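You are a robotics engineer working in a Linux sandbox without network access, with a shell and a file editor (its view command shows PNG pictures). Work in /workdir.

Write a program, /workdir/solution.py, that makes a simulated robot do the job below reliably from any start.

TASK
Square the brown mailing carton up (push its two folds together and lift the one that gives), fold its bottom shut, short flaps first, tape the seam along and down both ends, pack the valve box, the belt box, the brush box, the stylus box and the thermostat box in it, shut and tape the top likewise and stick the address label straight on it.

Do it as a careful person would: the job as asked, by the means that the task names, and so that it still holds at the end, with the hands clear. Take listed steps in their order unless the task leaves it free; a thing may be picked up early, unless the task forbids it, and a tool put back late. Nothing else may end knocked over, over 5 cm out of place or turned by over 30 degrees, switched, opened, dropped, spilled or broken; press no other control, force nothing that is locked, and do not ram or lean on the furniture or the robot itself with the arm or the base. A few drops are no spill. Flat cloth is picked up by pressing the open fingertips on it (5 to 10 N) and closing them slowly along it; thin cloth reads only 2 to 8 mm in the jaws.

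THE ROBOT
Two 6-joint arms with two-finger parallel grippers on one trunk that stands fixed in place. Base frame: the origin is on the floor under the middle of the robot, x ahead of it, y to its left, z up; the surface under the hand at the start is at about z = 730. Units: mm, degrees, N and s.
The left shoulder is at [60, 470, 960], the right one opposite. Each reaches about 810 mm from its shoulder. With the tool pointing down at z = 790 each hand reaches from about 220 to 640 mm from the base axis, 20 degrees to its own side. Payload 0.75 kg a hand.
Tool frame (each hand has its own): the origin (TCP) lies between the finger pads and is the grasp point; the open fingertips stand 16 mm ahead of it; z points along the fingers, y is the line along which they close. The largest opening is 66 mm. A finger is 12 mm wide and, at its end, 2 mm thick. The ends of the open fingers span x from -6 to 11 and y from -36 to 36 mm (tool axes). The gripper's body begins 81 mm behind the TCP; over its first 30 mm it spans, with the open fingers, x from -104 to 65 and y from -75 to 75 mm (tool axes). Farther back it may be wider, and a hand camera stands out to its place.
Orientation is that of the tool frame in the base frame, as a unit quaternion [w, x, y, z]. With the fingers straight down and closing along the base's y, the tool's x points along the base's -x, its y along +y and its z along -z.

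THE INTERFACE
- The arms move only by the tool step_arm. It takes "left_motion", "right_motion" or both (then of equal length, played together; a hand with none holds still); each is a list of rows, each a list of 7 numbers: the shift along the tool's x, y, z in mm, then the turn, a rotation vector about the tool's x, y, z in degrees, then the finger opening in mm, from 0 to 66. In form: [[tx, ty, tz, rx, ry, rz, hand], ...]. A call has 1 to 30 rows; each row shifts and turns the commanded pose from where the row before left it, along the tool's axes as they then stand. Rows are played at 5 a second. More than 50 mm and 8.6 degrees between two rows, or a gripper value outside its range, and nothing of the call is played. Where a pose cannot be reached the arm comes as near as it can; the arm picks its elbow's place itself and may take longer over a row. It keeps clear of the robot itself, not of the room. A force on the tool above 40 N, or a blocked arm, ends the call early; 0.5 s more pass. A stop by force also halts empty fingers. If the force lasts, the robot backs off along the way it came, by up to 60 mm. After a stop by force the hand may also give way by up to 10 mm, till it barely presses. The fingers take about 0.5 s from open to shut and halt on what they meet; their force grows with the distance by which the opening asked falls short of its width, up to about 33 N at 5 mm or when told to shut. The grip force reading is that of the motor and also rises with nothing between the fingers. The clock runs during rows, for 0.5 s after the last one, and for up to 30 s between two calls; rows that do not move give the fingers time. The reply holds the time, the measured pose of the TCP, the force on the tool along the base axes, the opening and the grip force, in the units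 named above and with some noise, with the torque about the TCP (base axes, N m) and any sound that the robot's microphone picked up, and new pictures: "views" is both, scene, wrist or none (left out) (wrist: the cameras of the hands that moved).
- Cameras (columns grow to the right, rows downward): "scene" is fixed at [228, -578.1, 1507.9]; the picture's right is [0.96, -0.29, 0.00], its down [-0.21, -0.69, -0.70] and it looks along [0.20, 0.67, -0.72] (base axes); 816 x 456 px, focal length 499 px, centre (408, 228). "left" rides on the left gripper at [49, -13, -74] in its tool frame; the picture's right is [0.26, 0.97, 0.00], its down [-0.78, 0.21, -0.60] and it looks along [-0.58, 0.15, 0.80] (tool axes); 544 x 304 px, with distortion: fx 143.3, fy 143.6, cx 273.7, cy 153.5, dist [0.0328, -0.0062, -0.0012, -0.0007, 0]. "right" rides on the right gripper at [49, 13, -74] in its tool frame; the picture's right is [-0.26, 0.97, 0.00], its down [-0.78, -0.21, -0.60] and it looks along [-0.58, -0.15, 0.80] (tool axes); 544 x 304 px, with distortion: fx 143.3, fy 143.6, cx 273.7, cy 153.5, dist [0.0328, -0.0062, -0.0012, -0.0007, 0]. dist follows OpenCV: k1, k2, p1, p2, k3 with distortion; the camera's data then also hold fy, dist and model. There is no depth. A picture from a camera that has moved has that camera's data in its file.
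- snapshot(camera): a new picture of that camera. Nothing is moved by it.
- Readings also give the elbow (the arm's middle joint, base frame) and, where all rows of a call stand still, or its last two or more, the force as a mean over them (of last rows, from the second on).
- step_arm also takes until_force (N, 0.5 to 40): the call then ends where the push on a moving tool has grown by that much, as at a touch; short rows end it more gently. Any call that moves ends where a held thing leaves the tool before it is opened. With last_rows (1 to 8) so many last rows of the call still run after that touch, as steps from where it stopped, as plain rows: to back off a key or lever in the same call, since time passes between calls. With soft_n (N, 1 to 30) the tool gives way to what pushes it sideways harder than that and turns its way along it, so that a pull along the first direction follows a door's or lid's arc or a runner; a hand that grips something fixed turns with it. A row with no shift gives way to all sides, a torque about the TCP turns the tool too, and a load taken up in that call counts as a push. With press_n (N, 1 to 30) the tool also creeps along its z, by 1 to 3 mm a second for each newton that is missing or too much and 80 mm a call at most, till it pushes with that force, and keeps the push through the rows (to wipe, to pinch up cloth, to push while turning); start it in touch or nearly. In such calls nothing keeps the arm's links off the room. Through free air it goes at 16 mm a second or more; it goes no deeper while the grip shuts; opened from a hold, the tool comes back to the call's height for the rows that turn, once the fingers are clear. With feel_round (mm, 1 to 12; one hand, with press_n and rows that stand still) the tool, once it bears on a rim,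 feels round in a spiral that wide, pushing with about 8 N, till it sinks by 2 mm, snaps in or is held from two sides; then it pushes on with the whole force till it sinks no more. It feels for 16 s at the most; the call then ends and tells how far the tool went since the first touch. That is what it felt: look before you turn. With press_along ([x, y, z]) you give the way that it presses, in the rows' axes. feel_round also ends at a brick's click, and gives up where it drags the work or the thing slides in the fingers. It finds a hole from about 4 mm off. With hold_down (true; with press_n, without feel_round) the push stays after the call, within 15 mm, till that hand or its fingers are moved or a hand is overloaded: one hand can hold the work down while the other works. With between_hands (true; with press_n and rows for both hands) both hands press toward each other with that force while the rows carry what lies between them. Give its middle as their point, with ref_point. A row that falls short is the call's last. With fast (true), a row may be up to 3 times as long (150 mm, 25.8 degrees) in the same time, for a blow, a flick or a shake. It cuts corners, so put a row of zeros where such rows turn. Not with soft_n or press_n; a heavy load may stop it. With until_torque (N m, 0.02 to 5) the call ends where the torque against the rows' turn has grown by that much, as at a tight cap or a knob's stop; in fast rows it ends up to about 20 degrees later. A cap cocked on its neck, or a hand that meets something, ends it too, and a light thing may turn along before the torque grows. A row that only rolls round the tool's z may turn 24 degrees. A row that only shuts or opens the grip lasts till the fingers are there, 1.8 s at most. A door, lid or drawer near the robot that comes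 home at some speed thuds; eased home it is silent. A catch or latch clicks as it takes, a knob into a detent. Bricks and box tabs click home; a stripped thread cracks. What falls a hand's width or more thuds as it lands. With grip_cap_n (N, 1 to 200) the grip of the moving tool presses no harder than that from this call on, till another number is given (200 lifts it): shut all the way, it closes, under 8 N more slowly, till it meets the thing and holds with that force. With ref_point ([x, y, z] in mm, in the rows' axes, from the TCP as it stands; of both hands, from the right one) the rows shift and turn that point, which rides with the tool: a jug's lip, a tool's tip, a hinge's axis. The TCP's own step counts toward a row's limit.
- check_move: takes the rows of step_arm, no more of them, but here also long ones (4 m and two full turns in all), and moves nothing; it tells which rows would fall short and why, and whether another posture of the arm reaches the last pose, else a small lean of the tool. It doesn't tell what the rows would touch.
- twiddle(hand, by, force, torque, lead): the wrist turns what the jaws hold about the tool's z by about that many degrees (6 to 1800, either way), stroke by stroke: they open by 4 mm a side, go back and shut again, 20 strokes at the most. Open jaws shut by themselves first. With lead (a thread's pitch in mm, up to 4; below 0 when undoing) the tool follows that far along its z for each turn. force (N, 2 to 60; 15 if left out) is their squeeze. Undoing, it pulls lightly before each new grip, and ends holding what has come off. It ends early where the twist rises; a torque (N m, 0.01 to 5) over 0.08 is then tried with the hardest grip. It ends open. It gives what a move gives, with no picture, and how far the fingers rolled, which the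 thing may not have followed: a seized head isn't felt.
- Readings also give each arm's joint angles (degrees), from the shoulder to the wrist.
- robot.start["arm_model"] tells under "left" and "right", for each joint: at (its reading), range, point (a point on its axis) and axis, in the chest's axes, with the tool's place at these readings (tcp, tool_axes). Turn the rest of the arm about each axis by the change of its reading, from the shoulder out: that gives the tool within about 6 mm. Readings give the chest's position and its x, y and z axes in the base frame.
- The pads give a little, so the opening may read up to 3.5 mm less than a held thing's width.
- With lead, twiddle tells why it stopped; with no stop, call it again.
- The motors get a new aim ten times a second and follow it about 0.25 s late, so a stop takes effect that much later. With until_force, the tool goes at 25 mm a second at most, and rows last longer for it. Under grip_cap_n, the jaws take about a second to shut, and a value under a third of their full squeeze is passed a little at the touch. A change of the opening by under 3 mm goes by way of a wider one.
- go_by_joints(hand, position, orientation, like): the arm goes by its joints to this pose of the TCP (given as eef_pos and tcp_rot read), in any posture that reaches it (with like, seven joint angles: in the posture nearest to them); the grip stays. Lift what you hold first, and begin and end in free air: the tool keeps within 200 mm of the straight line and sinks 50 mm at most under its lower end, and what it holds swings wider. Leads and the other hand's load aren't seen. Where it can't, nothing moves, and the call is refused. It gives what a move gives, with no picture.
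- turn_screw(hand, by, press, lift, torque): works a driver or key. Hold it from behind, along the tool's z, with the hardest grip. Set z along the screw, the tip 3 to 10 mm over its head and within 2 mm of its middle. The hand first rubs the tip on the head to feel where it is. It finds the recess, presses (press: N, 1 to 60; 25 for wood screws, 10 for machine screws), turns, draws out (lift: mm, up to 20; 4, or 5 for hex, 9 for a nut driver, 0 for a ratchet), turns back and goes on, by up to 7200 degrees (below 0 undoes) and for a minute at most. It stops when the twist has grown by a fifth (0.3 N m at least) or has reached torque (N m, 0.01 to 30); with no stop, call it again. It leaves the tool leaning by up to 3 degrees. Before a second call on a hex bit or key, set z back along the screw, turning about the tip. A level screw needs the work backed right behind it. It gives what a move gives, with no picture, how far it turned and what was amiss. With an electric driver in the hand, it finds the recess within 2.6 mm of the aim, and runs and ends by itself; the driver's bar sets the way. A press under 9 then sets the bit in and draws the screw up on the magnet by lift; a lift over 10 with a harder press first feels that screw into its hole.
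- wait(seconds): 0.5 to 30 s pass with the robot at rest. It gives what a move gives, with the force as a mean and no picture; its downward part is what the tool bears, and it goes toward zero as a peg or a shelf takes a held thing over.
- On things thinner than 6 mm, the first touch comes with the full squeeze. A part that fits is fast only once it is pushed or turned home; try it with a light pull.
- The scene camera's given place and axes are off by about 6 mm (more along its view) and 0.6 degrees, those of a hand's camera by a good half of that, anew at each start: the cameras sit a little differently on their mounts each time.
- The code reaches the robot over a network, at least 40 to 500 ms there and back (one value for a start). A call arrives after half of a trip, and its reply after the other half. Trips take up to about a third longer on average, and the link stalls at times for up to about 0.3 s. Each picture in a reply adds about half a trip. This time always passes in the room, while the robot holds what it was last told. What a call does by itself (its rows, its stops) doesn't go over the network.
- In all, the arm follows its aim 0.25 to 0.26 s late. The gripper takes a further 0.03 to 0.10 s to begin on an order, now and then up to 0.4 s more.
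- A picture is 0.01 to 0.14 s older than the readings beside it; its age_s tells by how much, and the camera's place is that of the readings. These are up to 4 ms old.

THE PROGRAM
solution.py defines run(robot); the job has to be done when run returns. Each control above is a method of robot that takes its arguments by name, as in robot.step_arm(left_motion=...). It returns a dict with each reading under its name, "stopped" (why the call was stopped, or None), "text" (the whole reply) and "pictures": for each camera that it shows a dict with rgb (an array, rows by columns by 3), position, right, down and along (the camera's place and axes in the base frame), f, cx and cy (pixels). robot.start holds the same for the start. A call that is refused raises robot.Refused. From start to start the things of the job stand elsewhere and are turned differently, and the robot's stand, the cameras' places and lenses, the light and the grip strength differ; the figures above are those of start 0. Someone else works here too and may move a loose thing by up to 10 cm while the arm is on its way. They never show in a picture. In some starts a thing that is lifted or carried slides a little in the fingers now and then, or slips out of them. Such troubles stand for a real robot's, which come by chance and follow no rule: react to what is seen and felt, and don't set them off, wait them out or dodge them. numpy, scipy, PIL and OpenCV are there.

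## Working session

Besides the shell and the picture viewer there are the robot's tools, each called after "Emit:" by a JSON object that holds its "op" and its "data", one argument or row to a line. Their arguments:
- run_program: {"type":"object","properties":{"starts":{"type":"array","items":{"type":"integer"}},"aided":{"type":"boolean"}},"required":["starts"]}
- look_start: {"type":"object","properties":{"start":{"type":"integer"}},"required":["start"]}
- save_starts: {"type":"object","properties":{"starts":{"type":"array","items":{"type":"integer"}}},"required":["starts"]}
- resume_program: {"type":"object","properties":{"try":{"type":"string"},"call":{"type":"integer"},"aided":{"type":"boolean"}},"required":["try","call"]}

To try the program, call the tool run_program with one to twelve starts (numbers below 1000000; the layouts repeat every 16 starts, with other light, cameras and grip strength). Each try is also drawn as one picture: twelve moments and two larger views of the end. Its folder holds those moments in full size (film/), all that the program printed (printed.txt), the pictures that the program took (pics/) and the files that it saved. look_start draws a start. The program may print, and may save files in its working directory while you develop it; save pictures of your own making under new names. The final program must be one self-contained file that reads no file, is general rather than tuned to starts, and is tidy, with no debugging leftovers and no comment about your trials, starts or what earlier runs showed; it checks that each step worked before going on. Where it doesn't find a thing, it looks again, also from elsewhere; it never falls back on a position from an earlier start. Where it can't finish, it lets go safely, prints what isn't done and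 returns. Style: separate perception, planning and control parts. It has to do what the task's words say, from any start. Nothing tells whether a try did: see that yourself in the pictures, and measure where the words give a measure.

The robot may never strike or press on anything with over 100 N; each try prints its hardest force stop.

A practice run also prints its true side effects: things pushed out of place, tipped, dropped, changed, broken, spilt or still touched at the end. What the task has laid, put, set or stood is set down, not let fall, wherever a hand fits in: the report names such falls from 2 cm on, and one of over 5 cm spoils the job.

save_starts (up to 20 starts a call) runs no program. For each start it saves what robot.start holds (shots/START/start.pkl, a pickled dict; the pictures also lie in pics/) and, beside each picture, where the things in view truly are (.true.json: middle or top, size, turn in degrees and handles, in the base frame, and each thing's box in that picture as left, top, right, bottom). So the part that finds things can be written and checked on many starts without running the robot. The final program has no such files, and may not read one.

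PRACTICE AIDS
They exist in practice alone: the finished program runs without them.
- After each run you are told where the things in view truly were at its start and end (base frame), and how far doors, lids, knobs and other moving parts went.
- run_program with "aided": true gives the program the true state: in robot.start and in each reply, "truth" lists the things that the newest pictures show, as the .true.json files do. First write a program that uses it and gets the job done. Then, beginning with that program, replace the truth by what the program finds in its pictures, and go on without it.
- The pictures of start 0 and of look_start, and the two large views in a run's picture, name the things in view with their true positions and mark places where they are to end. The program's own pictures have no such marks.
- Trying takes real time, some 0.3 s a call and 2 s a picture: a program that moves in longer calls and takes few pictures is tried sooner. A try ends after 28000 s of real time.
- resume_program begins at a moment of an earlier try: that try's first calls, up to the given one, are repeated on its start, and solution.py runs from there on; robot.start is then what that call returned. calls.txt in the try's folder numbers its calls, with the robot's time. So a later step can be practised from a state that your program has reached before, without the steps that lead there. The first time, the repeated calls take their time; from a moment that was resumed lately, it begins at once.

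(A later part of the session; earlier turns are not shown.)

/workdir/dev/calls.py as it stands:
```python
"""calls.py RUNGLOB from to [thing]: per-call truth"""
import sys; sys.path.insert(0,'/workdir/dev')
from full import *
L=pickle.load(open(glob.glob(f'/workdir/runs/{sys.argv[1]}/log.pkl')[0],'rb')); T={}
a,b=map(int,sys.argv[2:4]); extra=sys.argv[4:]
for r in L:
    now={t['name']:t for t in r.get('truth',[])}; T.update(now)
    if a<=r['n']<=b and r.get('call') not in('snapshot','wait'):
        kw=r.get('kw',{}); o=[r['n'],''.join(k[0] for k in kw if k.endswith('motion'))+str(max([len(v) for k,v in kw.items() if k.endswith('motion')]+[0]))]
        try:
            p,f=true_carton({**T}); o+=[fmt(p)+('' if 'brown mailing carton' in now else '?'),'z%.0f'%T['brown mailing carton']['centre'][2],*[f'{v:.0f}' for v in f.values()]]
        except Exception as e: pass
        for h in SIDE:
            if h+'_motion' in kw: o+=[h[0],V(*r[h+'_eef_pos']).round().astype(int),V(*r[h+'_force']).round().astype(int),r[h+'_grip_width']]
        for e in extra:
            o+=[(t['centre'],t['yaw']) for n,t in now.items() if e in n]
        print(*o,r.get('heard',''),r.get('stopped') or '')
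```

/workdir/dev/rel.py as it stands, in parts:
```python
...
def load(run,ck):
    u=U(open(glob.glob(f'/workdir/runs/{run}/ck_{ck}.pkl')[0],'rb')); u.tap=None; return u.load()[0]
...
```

```bash
cd /workdir; sed -n '/STEP 3/,$p' runs/064_start9/dev.txt | cut -c1-220; cd dev; python3 calls.py 064_start9 140 172
```

```text
STEP 3 spread the long bottom flaps call 87 t=146
  93 -- flared l dp [-1. -4.  3.] F [-9.  3.  4.] 0.0 r dp [ 8. -2.  7.] F [7. 6. 4.] 0.0
  99 carton (364,33,-85.5) -1 -30 -23 0.94 236 guess (360,35,-81.8) true (359,35,-84.0) -3 0 -0 -28 -33
STEP 4 fold the short bottom flaps call 99 t=170
  103 -- short l dp [-0.  4. -6.] F [ 1. -5.  5.] 8.1 r dp [ 2. -0.  6.] F [1. 8. 8.] 7.5
  109 carton (364,33,-86.2) 0 -34 -12 0.86 245 guess (364,33,-85.5) true (357,36,-84.0) -0 96 94 -28 -33
STEP 5 fold the long bottom flaps call 109 t=200
  112 -- long l dp [27. 13. 19.] F [ 5.  5. 26.] 0.0 r dp [-16.   5.   5.] F [-1.  3. 14.] 0.0
  119 carton (341,25,-70.4) 2 51 6 0.88 241 guess (364,33,-86.2) true (337,29,-69.0) 2 95 93 53 6
  123 carton (339,26,-69.8) 2 55 6 0.94 187 guess (364,33,-86.2) true (337,29,-69.0) 2 95 93 53 6
  127 carton (343,26,-70.3) 2 55 17 0.91 215 guess (364,33,-86.2) true (337,29,-69.0) 2 95 93 53 6
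Trouble with "fold the long bottom flaps": a long flap is caught on a short one
   at ['fold_long:175'] call 127
   bB=6 fB=53 lB=95 rB=93 fT=2 lT=0 lW=88 rW=88
STEP 3 spread the long bottom flaps call 130 t=238
  143 carton (356,34,-80.7) 1 47 6 0.88 221 guess (355,36,-83.0) true (354,38,-80.0) 2 95 93 53 5
  147 -- flared l dp [-8. -8.  3.] F [-11.   3.   3.] 0.0 r dp [11. -3.  1.] F [7. 5. 3.] 0.0
  153 carton (337,58,-109.8) 1 -4 -34 0.93 244 guess (356,34,-80.7) true (332,59,-107.0) 0 95 93 -6 -34
STEP 4 fold the short bottom flaps call 153 t=284
  166 carton (360,37,-80.3) 2 22 -30 0.87 237 guess (355,36,-83.0) true (358,40,-79.0) 2 95 93 -6 -34
Trouble with "fold the short bottom flaps": stopped in row 19 (right hand): the force on the tool passed its limit at 40 N (the readings are from after the stop); the commanded pose is now the measured one
   at ['fold_short:167', 'fold_short_flaps:274', 'both:92', 'move:187', 'play:171'] call 169
   bB=-34 fB=16 lB=135 rB=96 lT=0 bW=88 lW=92 rW=92
STEP 4 fold the short bottom flaps call 179 t=327
  183 carton (352,50,-78.5) -3 18 -19 0.85 228 guess (360,37,-80.3) true (348,53,-77.0) -2 96 94 6 -34
  196 carton (359,37,-81.6) 3 11 -23 0.85 233 guess (355,36,-83.0) true (355,39,-79.0) 2 96 94 6 -34
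  200 -- short l dp [-1.  5. -3.] F [ 1. -4.  6.] 8.1 r dp [6. 1. 9.] F [ 3. 10. 11.] 7.5
  206 carton (339,39,-81.4) 3 26 -30 0.87 232 guess (359,37,-81.6) true (335,40,-80.0) 2 101 102 24 -34
STEP 5 fold the long bottom flaps call 206 t=383
  219 carton (359,34,-80.9) 1 26 -23 0.87 231 guess (355,36,-83.0) true (355,38,-80.0) 2 96 94 23 -34
  222 -- long l dp [17.  7. 15.] F [ 4.  2. 20.] 0.0 r dp [-3.  4. 12.] F [-1.  1. 17.] 0.1
  229 carton (321,22,-72.2) 1 51 6 0.81 193 guess (359,34,-80.9) true (317,26,-71.0) 2 95 93 49 7
  233 carton (320,23,-71.7) 2 47 6 0.95 180 guess (359,34,-80.9) true (317,26,-71.0) 2 95 93 49 7
  237 carton (323,23,-72.6) 2 47 17 0.85 200 guess (359,34,-80.9) true (317,26,-71.0) 2 95 93 49 7
Trouble with "fold the long bottom flaps": a long flap is caught on a short one
   at ['fold_long:175'] call 237
   bB=7 fB=49 lB=95 rB=93 fT=6 lT=1 lW=88 rW=88
STOPPED 238
140 lr17 (354,38,-80.0) z861 2 95 93 53 5 l [ 234  242 1134] [ 0  0 -4] 0.0 r [ 265 -160 1143] [ 1 -1 -3] 0.0  
144 lr20 (354,38,-80.0) z861 2 95 93 53 5 l [ 352   76 1034] [-6  4 -1] 0.0 r [ 354   11 1031] [-7 -6 -2] 0.0  
145 lr23 (324,60,-103.0) z861 2 95 93 42 -10 l [410  55 975] [-8  5 -1] 0.0 r [295  53 971] [-3 -8  0] 0.0  
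146 lr11 (336,52,-105.0) z861 -2 95 93 -36 -63 l [479  61 964] [-12   4   4] 0.0 r [224  39 955] [8 6 2] 0.0  
148 lr4 (333,59,-107.0) z862 0 95 93 -6 -39 l [461  65 984] [ 8 -5  1] 0.0 r [242  45 978] [-4 -7 -1] 0.0  
149 lr2 (332,59,-107.0) z861 0 95 93 -6 -34 l [ 457   64 1036] [ 1 -1 -3] 0.0 r [ 245   48 1032] [ 0 -1 -4] 0.0  
150 lr21 (332,59,-107.0) z861 0 95 93 -6 -34 l [ 234  239 1144] [ 3 -3  3] 0.0 r [ 268 -162 1153] [2 4 2] 0.0  
154 lr25 (332,59,-107.0) z861 0 95 93 -6 -34 l [ 406  224 1071] [-2  0  1] 59.9 r [ 267  -95 1083] [-1  2  5] 59.8  
155 lr3 (332,59,-107.0) z861 0 95 93 -6 -34 l [419 222 992] [-4  0  2] 59.9 r [277 -83 993] [1 1 2] 59.8  
156 lr4 (332,59,-107.0) z861 0 95 93 -6 -34 l [412 208 878] [0 0 3] 59.9 r [279 -70 882] [0 0 2] 59.8  
157 lr6 (334,63,-106.0) z862 2 95 93 -6 -34 l [407 191 877] [ 6 12 -1] 59.9 r [287 -50 881] [ -7 -18   3] 59.8  
158 lr11 (357,41,-80.0) z870 2 95 93 -6 -34 l [368 184 884] [ 3 12 -4] 59.9 r [364 -80 890] [ -4 -17   0] 59.8  
159 lr5 (358,40,-79.0) z861 2 95 93 -6 -34 l [366 183 870] [0 1 2] 59.9 r [366 -81 876] [-1 -2  2] 59.8  
160 lr2 (358,40,-79.0) z861 2 95 93 -6 -34 l [361 196 872] [ 4 -2 -5] 59.9 r [366 -93 877] [ 5  5 -3] 59.8  
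161 lr4 (358,40,-79.0) z861 2 95 93 -6 -34 l [360 204 961] [ 4 -2 -4] 59.9 r [ 369 -104  965] [-1  0 -4] 59.8  
162 lr3 (358,40,-79.0) z861 2 95 93 -6 -34 l [ 352  208 1035] [ 3 -2 -3] 0.0 r [ 362 -111 1064] [ 2  0 -2] 0.0  
163 lr17 (358,40,-79.0) z861 2 95 93 -6 -34 l [ 236  240 1143] [ 0  0 -4] 0.0 r [ 265 -161 1151] [ 1 -1 -4] 0.0  
167 lr19 (358,40,-79.0) z861 2 95 93 -6 -34 l [ 331  193 1042] [ 0 -1  2] 7.7 r [ 380 -105 1036] [-4 -4 -2] 8.0  
168 lr4 (358,40,-79.0) z861 2 95 93 -6 -34 l [333 185 978] [ 1 -1  2] 7.7 r [378 -94 976] [1 1 4] 8.0  
169 lr20 (345,54,-77.0) z861 -2 135 96 16 -34 l [349 130 890] [ 2 -2 -2] 7.7 r [388 -32 939] [3 6 2] 8.0  stopped in row 19 (right hand): the force on the tool passed its limit at 40 N (the readings are from after the stop); the commanded pose is now the measured one
171 l1 (346,54,-77.0) z861 -2 98 94 14 -34 l [352 129 923] [ 0  0 -5] 7.7  
172 l3 (347,54,-77.0) z861 -2 96 94 14 -34 l [351 132 974] [ 1  0 -4] 7.7  
```

```bash
cd /workdir; sed -n '/STEP 6/,$p' runs/064_start15/dev.txt | cut -c1-200 | grep -v -- "-- (" ; sed -n '/STEP 6/,$p' runs/064_start12/dev.txt | cut -c1-200 | grep -v -- "-- ("
```

```text
STEP 6 tape the bottom call 140 t=261
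  153 carton (387,-40,-55.8) 0 51 25 0.73 191 guess (385,-38,-56.2) true (388,-37,-54.0) 2 95 93 53 25
  158 -- held bB=24 fB=53 lB=95 rB=92 fT=0 lT=0 bW=92 lW=88 l dp [-2.  3. -2.] F [-1.  2. 18.] 65.8 r dp [-3. -1. -1.] F [3. 3. 1.] 0.0
  161 carton (426,-13,-61.1) 1 45 90 0.79 93 guess (387,-40,-55.8) true (425,-13,-61.0) 2 95 92 53 24
  164 carton (426,-11,-61.4) 2 60 90 0.90 87 guess (387,-40,-55.8) true (425,-13,-61.0) 2 95 92 53 24
  167 see GUN (356,-412,9.0) 0.80 67 guess (364,-409,9.5) true (365,-410,10.0)
  172 see GUN (361,-410,9.6) 0.89 75 guess (356,-412,9.0) true (365,-410,10.0)
Trouble with "tape the bottom": the tape gun does not get round the corner
   at ['tape:185', 'tape:467', 'roll:450'] call 190
   bB=24 fB=56 lB=95 rB=130 fT=0 bW=88 lW=92
STEP 6 tape the bottom call 211 t=382
  215 carton (390,-24,-73.2) 0 44 74 0.78 162 guess (387,-40,-55.8) true (388,-21,-73.0) 2 95 94 48 24
  228 carton (387,-37,-55.7) 1 51 21 0.80 203 guess (385,-38,-56.2) true (387,-34,-53.0) 2 95 93 48 24
  233 -- held bB=24 fB=53 lB=95 rB=93 fT=0 lT=0 bW=92 lW=88 l dp [-2.  4. -2.] F [-1.  1. 17.] 65.6 r dp [-1. -1. -1.] F [3. 2. 3.] 0.0
  236 carton (426,-7,-61.6) 1 52 90 0.75 84 guess (387,-37,-55.7) true (423,-8,-61.0) 2 95 93 53 24
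  239 carton (426,-6,-61.6) 2 64 90 0.91 85 guess (387,-37,-55.7) true (423,-8,-61.0) 2 95 93 53 24
  242 see GUN (356,-407,16.1) 0.85 75 guess (356,-412,9.0) true (366,-404,17.0)
  247 see GUN (365,-401,16.7) 0.73 61 guess (356,-407,16.1) true (366,-404,17.0)
Trouble with "tape the bottom": the tape gun does not get round the corner
   at ['tape:185', 'tape:467', 'roll:450'] call 266
   bB=24 fB=55 lB=94 rB=132 fT=0 bW=91 lW=89
STEP 6 tape the bottom call 287 t=510
  291 carton (390,-25,-74.5) 0 47 70 0.74 156 guess (387,-37,-55.7) true (388,-23,-74.0) 2 94 93 48 24
  304 carton (387,-39,-55.7) 2 51 25 0.79 203 guess (385,-38,-56.2) true (387,-37,-54.0) 2 94 93 48 24
  308 -- held bB=25 fB=53 lB=106 rB=93 fT=0 lT=0 bW=92 lW=88 l dp [ -3.   7. -21.] F [-1. -1.  3.] 66.2 r dp [-1. -2.  0.] F [3. 1. 3.] 0.0
  311 carton (421,-5,-65.0) 2 60 86 0.75 89 guess (387,-39,-55.7) true (420,-6,-65.0) 2 107 93 53 25
  314 see GUN (362,-404,16.4) 0.90 81 guess (356,-407,16.1) true (372,-401,17.0)
  319 see GUN (372,-400,17.2) 0.75 65 guess (362,-404,16.4) true (372,-401,17.0)
Trouble with "tape the bottom": the tape gun does not get round the corner
   at ['tape:185', 'tape:467', 'roll:450'] call 339
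   bB=25 fB=53 lB=95 rB=93 fT=0 lW=88 rW=88
STOPPED 340
STEP 6 tape the bottom call 130 t=262
  143 carton (386,-36,-54.6) 1 17 25 0.79 228 guess (383,-36,-55.8) true (390,-34,-53.0) 2 95 92 53 21
  148 -- held bB=21 fB=53 lB=95 rB=92 fT=0 lT=0 bW=92 lW=88 l dp [-3.  4. -3.] F [-0.  2. 16.] 66.0 r dp [-1. -1. -2.] F [2. 2. 1.] 0.0
  151 carton (419,-5,-65.0) 1 60 90 0.80 95 guess (386,-36,-54.6) true (421,-6,-65.0) 2 95 92 53 21
  154 see GUN (343,-447,-3.7) 0.47 45 guess (346,-446,-4.0) true (350,-446,-3.0)
  157 see GUN (342,-446,-3.6) 0.64 54 guess (346,-446,-4.0) true (350,-446,-3.0)
  161 see GUN (343,-445,-3.2) 0.63 60 guess (342,-446,-3.6) true (350,-446,-3.0)
Trouble with "tape the bottom": the tape gun does not get round the corner
   at ['tape:185', 'tape:467', 'roll:450'] call 180
   bB=20 fB=47 lB=95 rB=119 fT=0 bW=90 lW=90
STEP 6 tape the bottom call 200 t=382
  204 carton (389,-28,-79.1) 2 47 85 0.88 184 guess (386,-36,-54.6) true (393,-25,-79.0) 2 95 93 47 20
  217 carton (385,-37,-53.9) 2 21 21 0.82 255 guess (383,-36,-55.8) true (390,-36,-54.0) 2 95 93 47 20
  222 -- held bB=20 fB=53 lB=95 rB=92 fT=0 lT=0 bW=92 lW=88 l dp [-1.  4. -3.] F [-2.  0. 14.] 65.7 r dp [-0. -1.  0.] F [3. 2. 2.] 0.0
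  225 carton (421,-8,-63.4) 1 56 90 0.78 93 guess (385,-37,-53.9) true (423,-7,-63.0) 2 95 92 53 20
  228 see GUN (347,-447,-5.1) 0.58 55 guess (342,-446,-3.6) true (355,-448,-5.0)
  233 see GUN (346,-447,-5.4) 0.86 68 guess (347,-447,-5.1) true (355,-448,-5.0)
Trouble with "tape the bottom": the tape gun does not get round the corner
   at ['tape:185', 'tape:467', 'roll:450'] call 250
   bB=20 fB=45 lB=95 rB=116 fT=2 bW=92 lW=88
STEP 6 tape the bottom call 270 t=504
  274 carton (390,-33,-79.0) 2 47 88 0.88 192 guess (385,-37,-53.9) true (393,-32,-79.0) 2 95 94 47 20
  287 carton (386,-38,-54.6) 2 17 21 0.81 245 guess (383,-36,-55.8) true (390,-36,-54.0) 2 95 93 47 20
  290 -- held bB=20 fB=53 lB=95 rB=92 fT=0 lT=0 bW=92 lW=88 l dp [-4.  3. -3.] F [-1.  1. 14.] 66.1 r dp [-1. -1. -0.] F [4. 2. 3.] 0.0
  293 carton (421,-9,-62.9) 2 56 90 0.81 97 guess (386,-38,-54.6) true (423,-9,-63.0) 2 95 92 53 20
  296 see GUN (370,-448,-4.5) 0.52 56 guess (347,-447,-5.1) true (359,-447,-5.0)
  301 see GUN (349,-446,-5.3) 0.84 68 guess (370,-448,-4.5) true (359,-447,-5.0)
Trouble with "tape the bottom": it has been moved
   at ['tape:184', 'take_gun:402', '<lambda>:184', 'last_look:99'] call 301
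   bB=20 fB=53 lB=95 rB=92 fT=0 bW=92 lW=88
STOPPED 302
```

```bash
cd /workdir/dev; python3 - <<'E'
import pickle,glob,re,collections
for f in sorted(glob.glob('/workdir/runs/06[124]_*/log.pkl')):
    L=pickle.load(open(f,'rb'))
    for i,r in enumerate(L):
        t=r.get('text','')
        ls=[l for l in t.split('\n') if 'reach' in l or 'short' in l]
        if ls:
            h='left' if 'left hand' in ls[0] else 'right'
            prev=[x for x in L[:i] if h+'_joint angles' in x][-1]
            print(f.split('/')[-2],r['n'],r.get('call'),[len(v) for k,v in r['kw'].items() if k.endswith('motion')],ls[0][:230],'\n    ',prev[h+'_joint angles'],r[h+'_joint angles'])
E
```

```text
061_start0 161 step_arm [14] right hand out of reach, approached as far as the arm can: row 14 (row 14: joint 6 at its end (1 is at the shoulder); short by 4.0 mm and 1.0 degrees) 
     [-19.8, 9.9, 0.0, 103.8, 58.6, 87.6, -158.8] [-1.0, -24.9, 0.0, 105.6, 60.7, 0.6, -165.1]
062_start7 189 step_arm [15] right hand out of reach, approached as far as the arm can: row 1 (row 1: joint 6 at its end (1 is at the shoulder); short by 24.0 mm and 4.0 degrees) 
     [1.5, -23.9, 0.0, 104.6, 48.3, -2.1, -169.4] [1.3, -23.2, 0.0, 104.7, 47.9, 0.5, -169.1]
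062_start7 191 step_arm [15] right hand out of reach, approached as far as the arm can: row 5 (row 5: joint 4 at its end (1 is at the shoulder); short by 8.0 mm and 4.0 degrees) 
     [-15.5, -12.2, 0.0, 92.3, 65.2, 21.1, -175.3] [-10.7, -3.4, 0.0, 82.0, 4.9, 19.8, -123.0]
062_start7 194 step_arm [17, 17] right hand out of reach, approached as far as the arm can: row 10 (row 10: joint 6 at its end (1 is at the shoulder); short by 4.0 mm and 2.0 degrees) 
     [-12.6, -23.7, 0.0, 98.5, 7.9, 23.1, -125.5] [-2.9, -37.8, 0.0, 112.2, 42.8, 0.1, -96.7]
064_start2 135 step_arm [14, 14] left hand out of reach, approached as far as the arm can: row 8 (row 8: the arm can't take that pose from this posture; short by 3.0 mm and 3.0 degrees) 
     [51.6, -32.8, 0.0, 110.5, 2.3, 68.2, 0.5] [38.3, -25.1, 0.0, 132.7, -21.9, 0.9, 10.2]
064_start2 150 step_arm [13, 13] left hand out of reach, approached as far as the arm can: row 13 (row 13: the arm can't take that pose from this posture; short by 5.0 mm and 1.0 degrees) 
     [46.7, 15.4, 0.0, 55.5, 160.9, -97.6, -156.4] [37.9, -25.2, 0.0, 135.9, 98.8, -1.8, -105.9]
064_start2 151 step_arm [3, 3] left hand out of reach, approached as far as the arm can: row 2 (row 2: the arm can't take that pose from this posture; short by 12.0 mm and 2.0 degrees) 
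     [37.9, -25.2, 0.0, 135.9, 98.8, -1.8, -105.9] [36.1, -24.3, 0.0, 139.2, 96.0, -0.1, -98.9]
```

```bash
cd /workdir/dev; cat gunlog.py; sed -n 43,64p ../runs/064_start2/dev.txt; python3 gunlog.py 064_start2 220 243; grep -n -- "-- (" ../runs/061_start0/dev.txt | head -60
```

```text
import sys; sys.path.insert(0,'/workdir/dev')
from full import *
def show(run,a=0,b=9999):
    L=pickle.load(open(glob.glob(f'/workdir/runs/{run}/log.pkl')[0],'rb')); T={}
    for r in L:
        now={t['name']:t for t in r.get('truth',[])}; T.update(now)
        if a<=r['n']<=b and r.get('call')=='step_arm' and 'red tape gun' in now and 'brown mailing carton' in T:
            p,f=true_carton(T); rim=p.shifted(0,0,182 if T['brown mailing carton']['centre'][2]>830 else 103)
            t=now['red tape gun']; d=rim.R.T@(V(*t['handles'][0])-V(*t['centre'])); c=rim.local(V(*t['centre']))
            Ln=np.degrees(np.arctan2(-d[0],d[2]))-10.6; co,s=cos_sin(Ln); ro=V(c[0]+141*s-48*co,c[1]-1.5*d[1],c[2]-141*co-48*s)
            if ro[2]<120 and abs(ro[1])<150: print(r['n'],ro.round().astype(int),'lean %.0f side %.0f yaw %.0f'%(Ln,np.degrees(d[1]/np.linalg.norm(d)),t['yaw']-p.yaw),r['right_grip_width'],fmt(p),r.get('heard',''))
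if __name__=='__main__': show(sys.argv[1],*map(int,sys.argv[2:]))
  224 -- (126, -51, -8, -8) 102 -2 -46 [0. 0. 0.] 23.4 None [ 9.9  0.4 -7.4]
  225 -- (126, -26, -8, -8) 99 -3 -25 [0.  1.2 0. ] 23.6 rip [  3.3  -3.9 -11.5]
  226 -- (126, -7, -8, -8) 97 1 -5 [0.  2.8 0. ] 23.7 rip [  4.6  -4.9 -10.2]
  227 -- (126, 22, -8, -1.5) 114 1 21 [0.  2.4 0. ] 22.2 None [ 2.  -0.4 -8.3]
  228 -- (100, 20, -8, -1.5) 114 5 23 [0.  1.5 0. ] 21.7 rip [ 9.4 -1.2 -2.7]
  229 -- (100, 20, -8, -1.5) 87 0 29 [-5.  -1.4  3. ] 21.6 None [ 4.9  4.6 -2.4]
  230 -- (56, 12, -6, -1.5, 10) 55 1 17 [ 0.  -1.5  0. ] 22.7 rip, rip [-1.5 -4.1  7.5]
  231 -- (15, 12, -5, -1.5, 10) 14 -1 18 [ 0.  -1.9  0. ] 22.7 rip [-0.3 -4.8  8.5]
  234 -- (-35, 12, 0, -1, 10) -35 0 19 [ 0.  -1.6  0. ] 22.7 rip, rip [ 0.3 -4.4  9.1]
  235 -- (-68, 12, 17, 0, 11) -72 -1 24 [ 0.  -1.6  0. ] 21.5 None [ 1.6 -3.1 11.8]
  236 -- (-94, 12, 35, 0, 11) -102 -4 11 [ 0.  -1.2  0. ] 23.1 rip [-0.3 -4.4  7.9]
  237 -- (-126, -10, 53, 0, 4) -125 2 2 [0.  1.3 0. ] 23.1 rip [ 0.7 -9.   4.2]
  238 -- (-126, -10, 53, 0, 4) -128 3 -2 [-7.  -0.2 -3. ] 23.3 None [  1.8 -10.7   4.6]
  239 -- (-128, -14, 53, 8, 4) -91 6 -4 [ 0.  -2.2 -3. ] 23.3 rip [ 0.4 10.9 -1.2]
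  240 -- (-129, -34, 53, 8.5, 5) -86 5 -13 [ 0. -6. -3.] 24.5 rip [-0.5  3.2  8. ]
  241 -- (-129, -53, 53, 8.5, 5) -86 2 -30 [ 0.  -8.8 -3. ] 25.5 None [-0.4  3.2  7.6]
  242 -- (-129, -53, 53, 8.5, 5) -86 1 -34 [  0.   -9.8 -10. ] 26.5 None [ 0.   1.4 10. ]
  243 -- (-129, -53, 53, 8.5, 5) -85 0 -41 [  0.  -10.3 -17. ] 27.4 None [-0.7  1.   8.6]
  244 -- (-129, -53, 53, 8.5, 5) -85 0 -45 [  0.  -10.4 -24. ] 27.8 None [0.3 2.5 9.3]
  261 carton (389,-38,-55.4) 1 90 90 0.96 186 guess (387,-38,-54.4) true (397,-38,-54.0) 2 95 93 90 90
   taped 0.00
  265 carton (391,-37,-54.5) 2 90 90 0.98 233 guess (387,-38,-54.4) true (397,-38,-54.0) 2 95 93 90 90
220 [180  -6  40] lean -8 side 1 yaw 193 22.1 (395,-39,-54.0) 
221 [155  -7 -30] lean -7 side 2 yaw 195 22.1 (395,-39,-54.0) 
222 [152  -6 -59] lean -8 side 1 yaw 192 22.1 (395,-39,-54.0) 
223 [150  -7 -61] lean -8 side 1 yaw 192 22.1 (395,-39,-54.0) 
224 [128  -7 -66] lean -5 side 1 yaw 196 23.4 (395,-39,-54.0) 
225 [127  -5 -46] lean -5 side 1 yaw 196 23.6 (395,-39,-54.0) rip
226 [129  -4 -27] lean -5 side 1 yaw 193 23.7 (395,-39,-54.0) rip
227 [127   9   4] lean -6 side -2 yaw 157 22.2 (395,-39,-54.0) 
228 [122  10   7] lean -6 side -3 yaw 149 21.7 (395,-39,-54.0) rip
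229 [88  9 14] lean -9 side -4 yaw 157 21.6 (395,-39,-54.0) 
230 [35 -4 13] lean -13 side -0 yaw 178 22.7 (395,-39,-54.0) rip, rip
231 [-9 -6 13] lean -12 side 0 yaw 179 22.7 (395,-39,-54.0) rip
232 [-8 -6 13] lean -12 side 1 yaw 179 22.7 (395,-39,-54.0) 
233 [-7 -5 12] lean -11 side 0 yaw 179 22.7 (395,-39,-54.0) 
234 [-56  -6  13] lean -7 side 1 yaw 179 22.7 (395,-39,-54.0) rip, rip
235 [-70  -6  14] lean 15 side 0 yaw -1 21.5 (395,-39,-54.0) 
236 [-76  -6  14] lean 39 side 1 yaw -1 23.1 (395,-39,-54.0) rip
237 [-102   -4   15] lean 60 side 1 yaw -2 23.1 (396,-39,-54.0) rip
238 [-102   -6   16] lean 62 side 2 yaw -2 23.3 (396,-39,-54.0) 
239 [-65  -4  15] lean 67 side 5 yaw -5 23.3 (396,-39,-54.0) rip
240 [-57  -7  16] lean 71 side 5 yaw -6 24.5 (396,-39,-54.0) rip
241 [-51 -10  15] lean 76 side 6 yaw -6 25.5 (396,-39,-54.0) 
242 [-49 -10  15] lean 78 side 5 yaw -5 26.5 (396,-39,-54.0) 
243 [-46 -13  16] lean 81 side 6 yaw -5 27.4 (396,-39,-54.0) 
29:  168 -- (126, -50, -8, -5.5) 102 0 -46 [0. 0. 0.] 23.7 rip [ 4.1 -5.  -5.4]
30:  169 -- (126, -25, -8, -5.5) 100 -2 -24 [ 0. -0.  0.] 23.7 rip [  2.8  -4.7 -11.8]
31:  170 -- (126, -6, -8, -5.5) 100 -0 -5 [0.  1.1 0. ] 23.7 rip [  3.5  -4.8 -10.6]
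32:  171 -- (126, 22, -8, -1) 115 3 21 [0.  1.1 0. ] 21.6 None [  1.5  -0.5 -10.4]
33:  172 -- (100, 20, -8, -1) 90 1 22 [ 0.  -0.7  0. ] 21.6 None [ 7.3  4.6 -4.1]
34:  173 -- (60, 12, -6, -1, 9.0) 60 -1 15 [ 0. -1.  0.] 21.6 rip, rip [-1.5 -4.9  6.9]
35:  174 -- (20, 12, -5, -1, 9.0) 19 -2 15 [ 0.  -0.5  0. ] 21.6 rip, rip [-0.8 -4.3  7.1]
36:  177 -- (-30, 12, 0, -0.5, 9.0) -30 -2 16 [0.  0.6 0. ] 21.6 rip [ 0.  -5.9  7. ]
37:  178 -- (-65, 12, 17, 0, 8.0) -65 -1 17 [0.  1.9 0. ] 21.6 rip [-1.  -6.9  6. ]
38:  179 -- (-95, 12, 35, 0, 7.0) -98 -1 14 [0.  2.3 0. ] 22.0 rip [ 0.  -7.7  5.4]
39:  180 -- (-128, -10, 53, 0, 2.5) -132 -0 -7 [0.  3.1 0. ] 21.7 rip [  0.2 -14.   -3.4]
40:  181 -- (-126, -10, 53, 5, 2.5) -114 5 -0 [0.  3.1 0. ] 23.3 rip [-1.9 11.9 -4.7]
41:  182 -- (-126, -32, 53, 5, 3) -112 2 -24 [ 0.  -0.2  0. ] 23.1 rip [-3.3  6.1 -1.2]
42:  183 -- (-126, -52, 53, 5, 3) -111 -0 -45 [ 0.  -1.6  0. ] 23.5 None [-2.4  6.5 -0.8]
43:  184 -- (-126, -52, 53, 5, 3) -110 -0 -52 [ 0.  -1.4 -7. ] 23.5 None [-3.3  4.9 -0.2]
44:  185 -- (-126, -60, 32, 4, 3) -125 -3 -54 [ 0.  -1.2 -7. ] 23.5 None [-4.4 16.2 -2.5]
45:  186 -- (-126, -62, 22, 3, 3) -134 -1 -51 [ 0.   0.3 -7. ] 23.5 None [-4.1 14.2  2. ]
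91:  422 -- (126, -50, -8, -5.5) 102 -7 -51 [0. 0. 0.] 23.3 rip [ 6.  -2.2 -8.3]
92:  423 -- (126, -25, -8, -5.5) 101 -3 -28 [0.  4.2 0. ] 23.3 snap, rip [  3.   -6.4 -10.7]
93:  424 -- (126, -6, -8, -5.5) 100 -2 -8 [0.  6.2 0. ] 23.5 rip [  2.8  -5.9 -10.8]
94:  425 -- (126, 22, -8, -1) 116 4 18 [0.  7.6 0. ] 21.5 None [ -0.4  -1.6 -10.5]
95:  426 -- (100, 20, -8, -1) 89 3 21 [0.  5.2 0. ] 21.5 None [-2.  -2.1 -4.6]
96:  427 -- (60, 12, -6, -1, 9.0) 59 2 15 [0.  3.3 0. ] 21.5 rip, rip [ 0.  -4.  10.4]
97:  428 -- (20, 12, -5, -1, 9.0) 18 2 15 [0.  2.3 0. ] 21.5 rip [ 0.2 -5.5 10.1]
98:  431 -- (-30, 12, 0, -0.5, 9.0) -31 -1 15 [0.  1.1 0. ] 21.5 rip [-0.9 -3.9 11.2]
99:  432 -- (-65, 12, 17, 0, 8.0) -66 3 16 [0.  1.9 0. ] 21.5 rip [ 0.2 -6.7 10.9]
100:  433 -- (-95, 12, 35, 0, 7.0) -96 -2 13 [0.  0.3 0. ] 22.3 rip [ 0.2 -8.9  8.1]
101:  434 -- (-128, -10, 53, 0, 2.5) -133 3 -9 [0.  1.3 0. ] 21.6 rip [  0.  -13.5  -1.2]
102:  435 -- (-126, -10, 53, 5, 2.5) -115 3 -12 [ 0.  -0.6  0. ] 23.0 rip [-2.9 16.2 -8. ]
103:  436 -- (-126, -32, 53, 5, 3) -113 -0 -30 [ 0.  -2.2  0. ] 23.2 rip, snap, rip [-3.   1.3 -0.5]
104:  437 -- (-126, -52, 53, 5, 3) -112 -0 -52 [ 0.  -2.2  0. ] 23.2 rip [-2.8 -7.2 -0.2]
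105:  438 -- (-126, -60, 32, 4, 3) -124 -1 -52 [ 0.  -2.1  0. ] 23.4 None [-4.1 14.8 -3.9]
106:  439 -- (-126, -62, 22, 3, 3) -133 -0 -49 [ 0.  -1.2  0. ] 23.4 None [-3.6 12.3  0.5]
```

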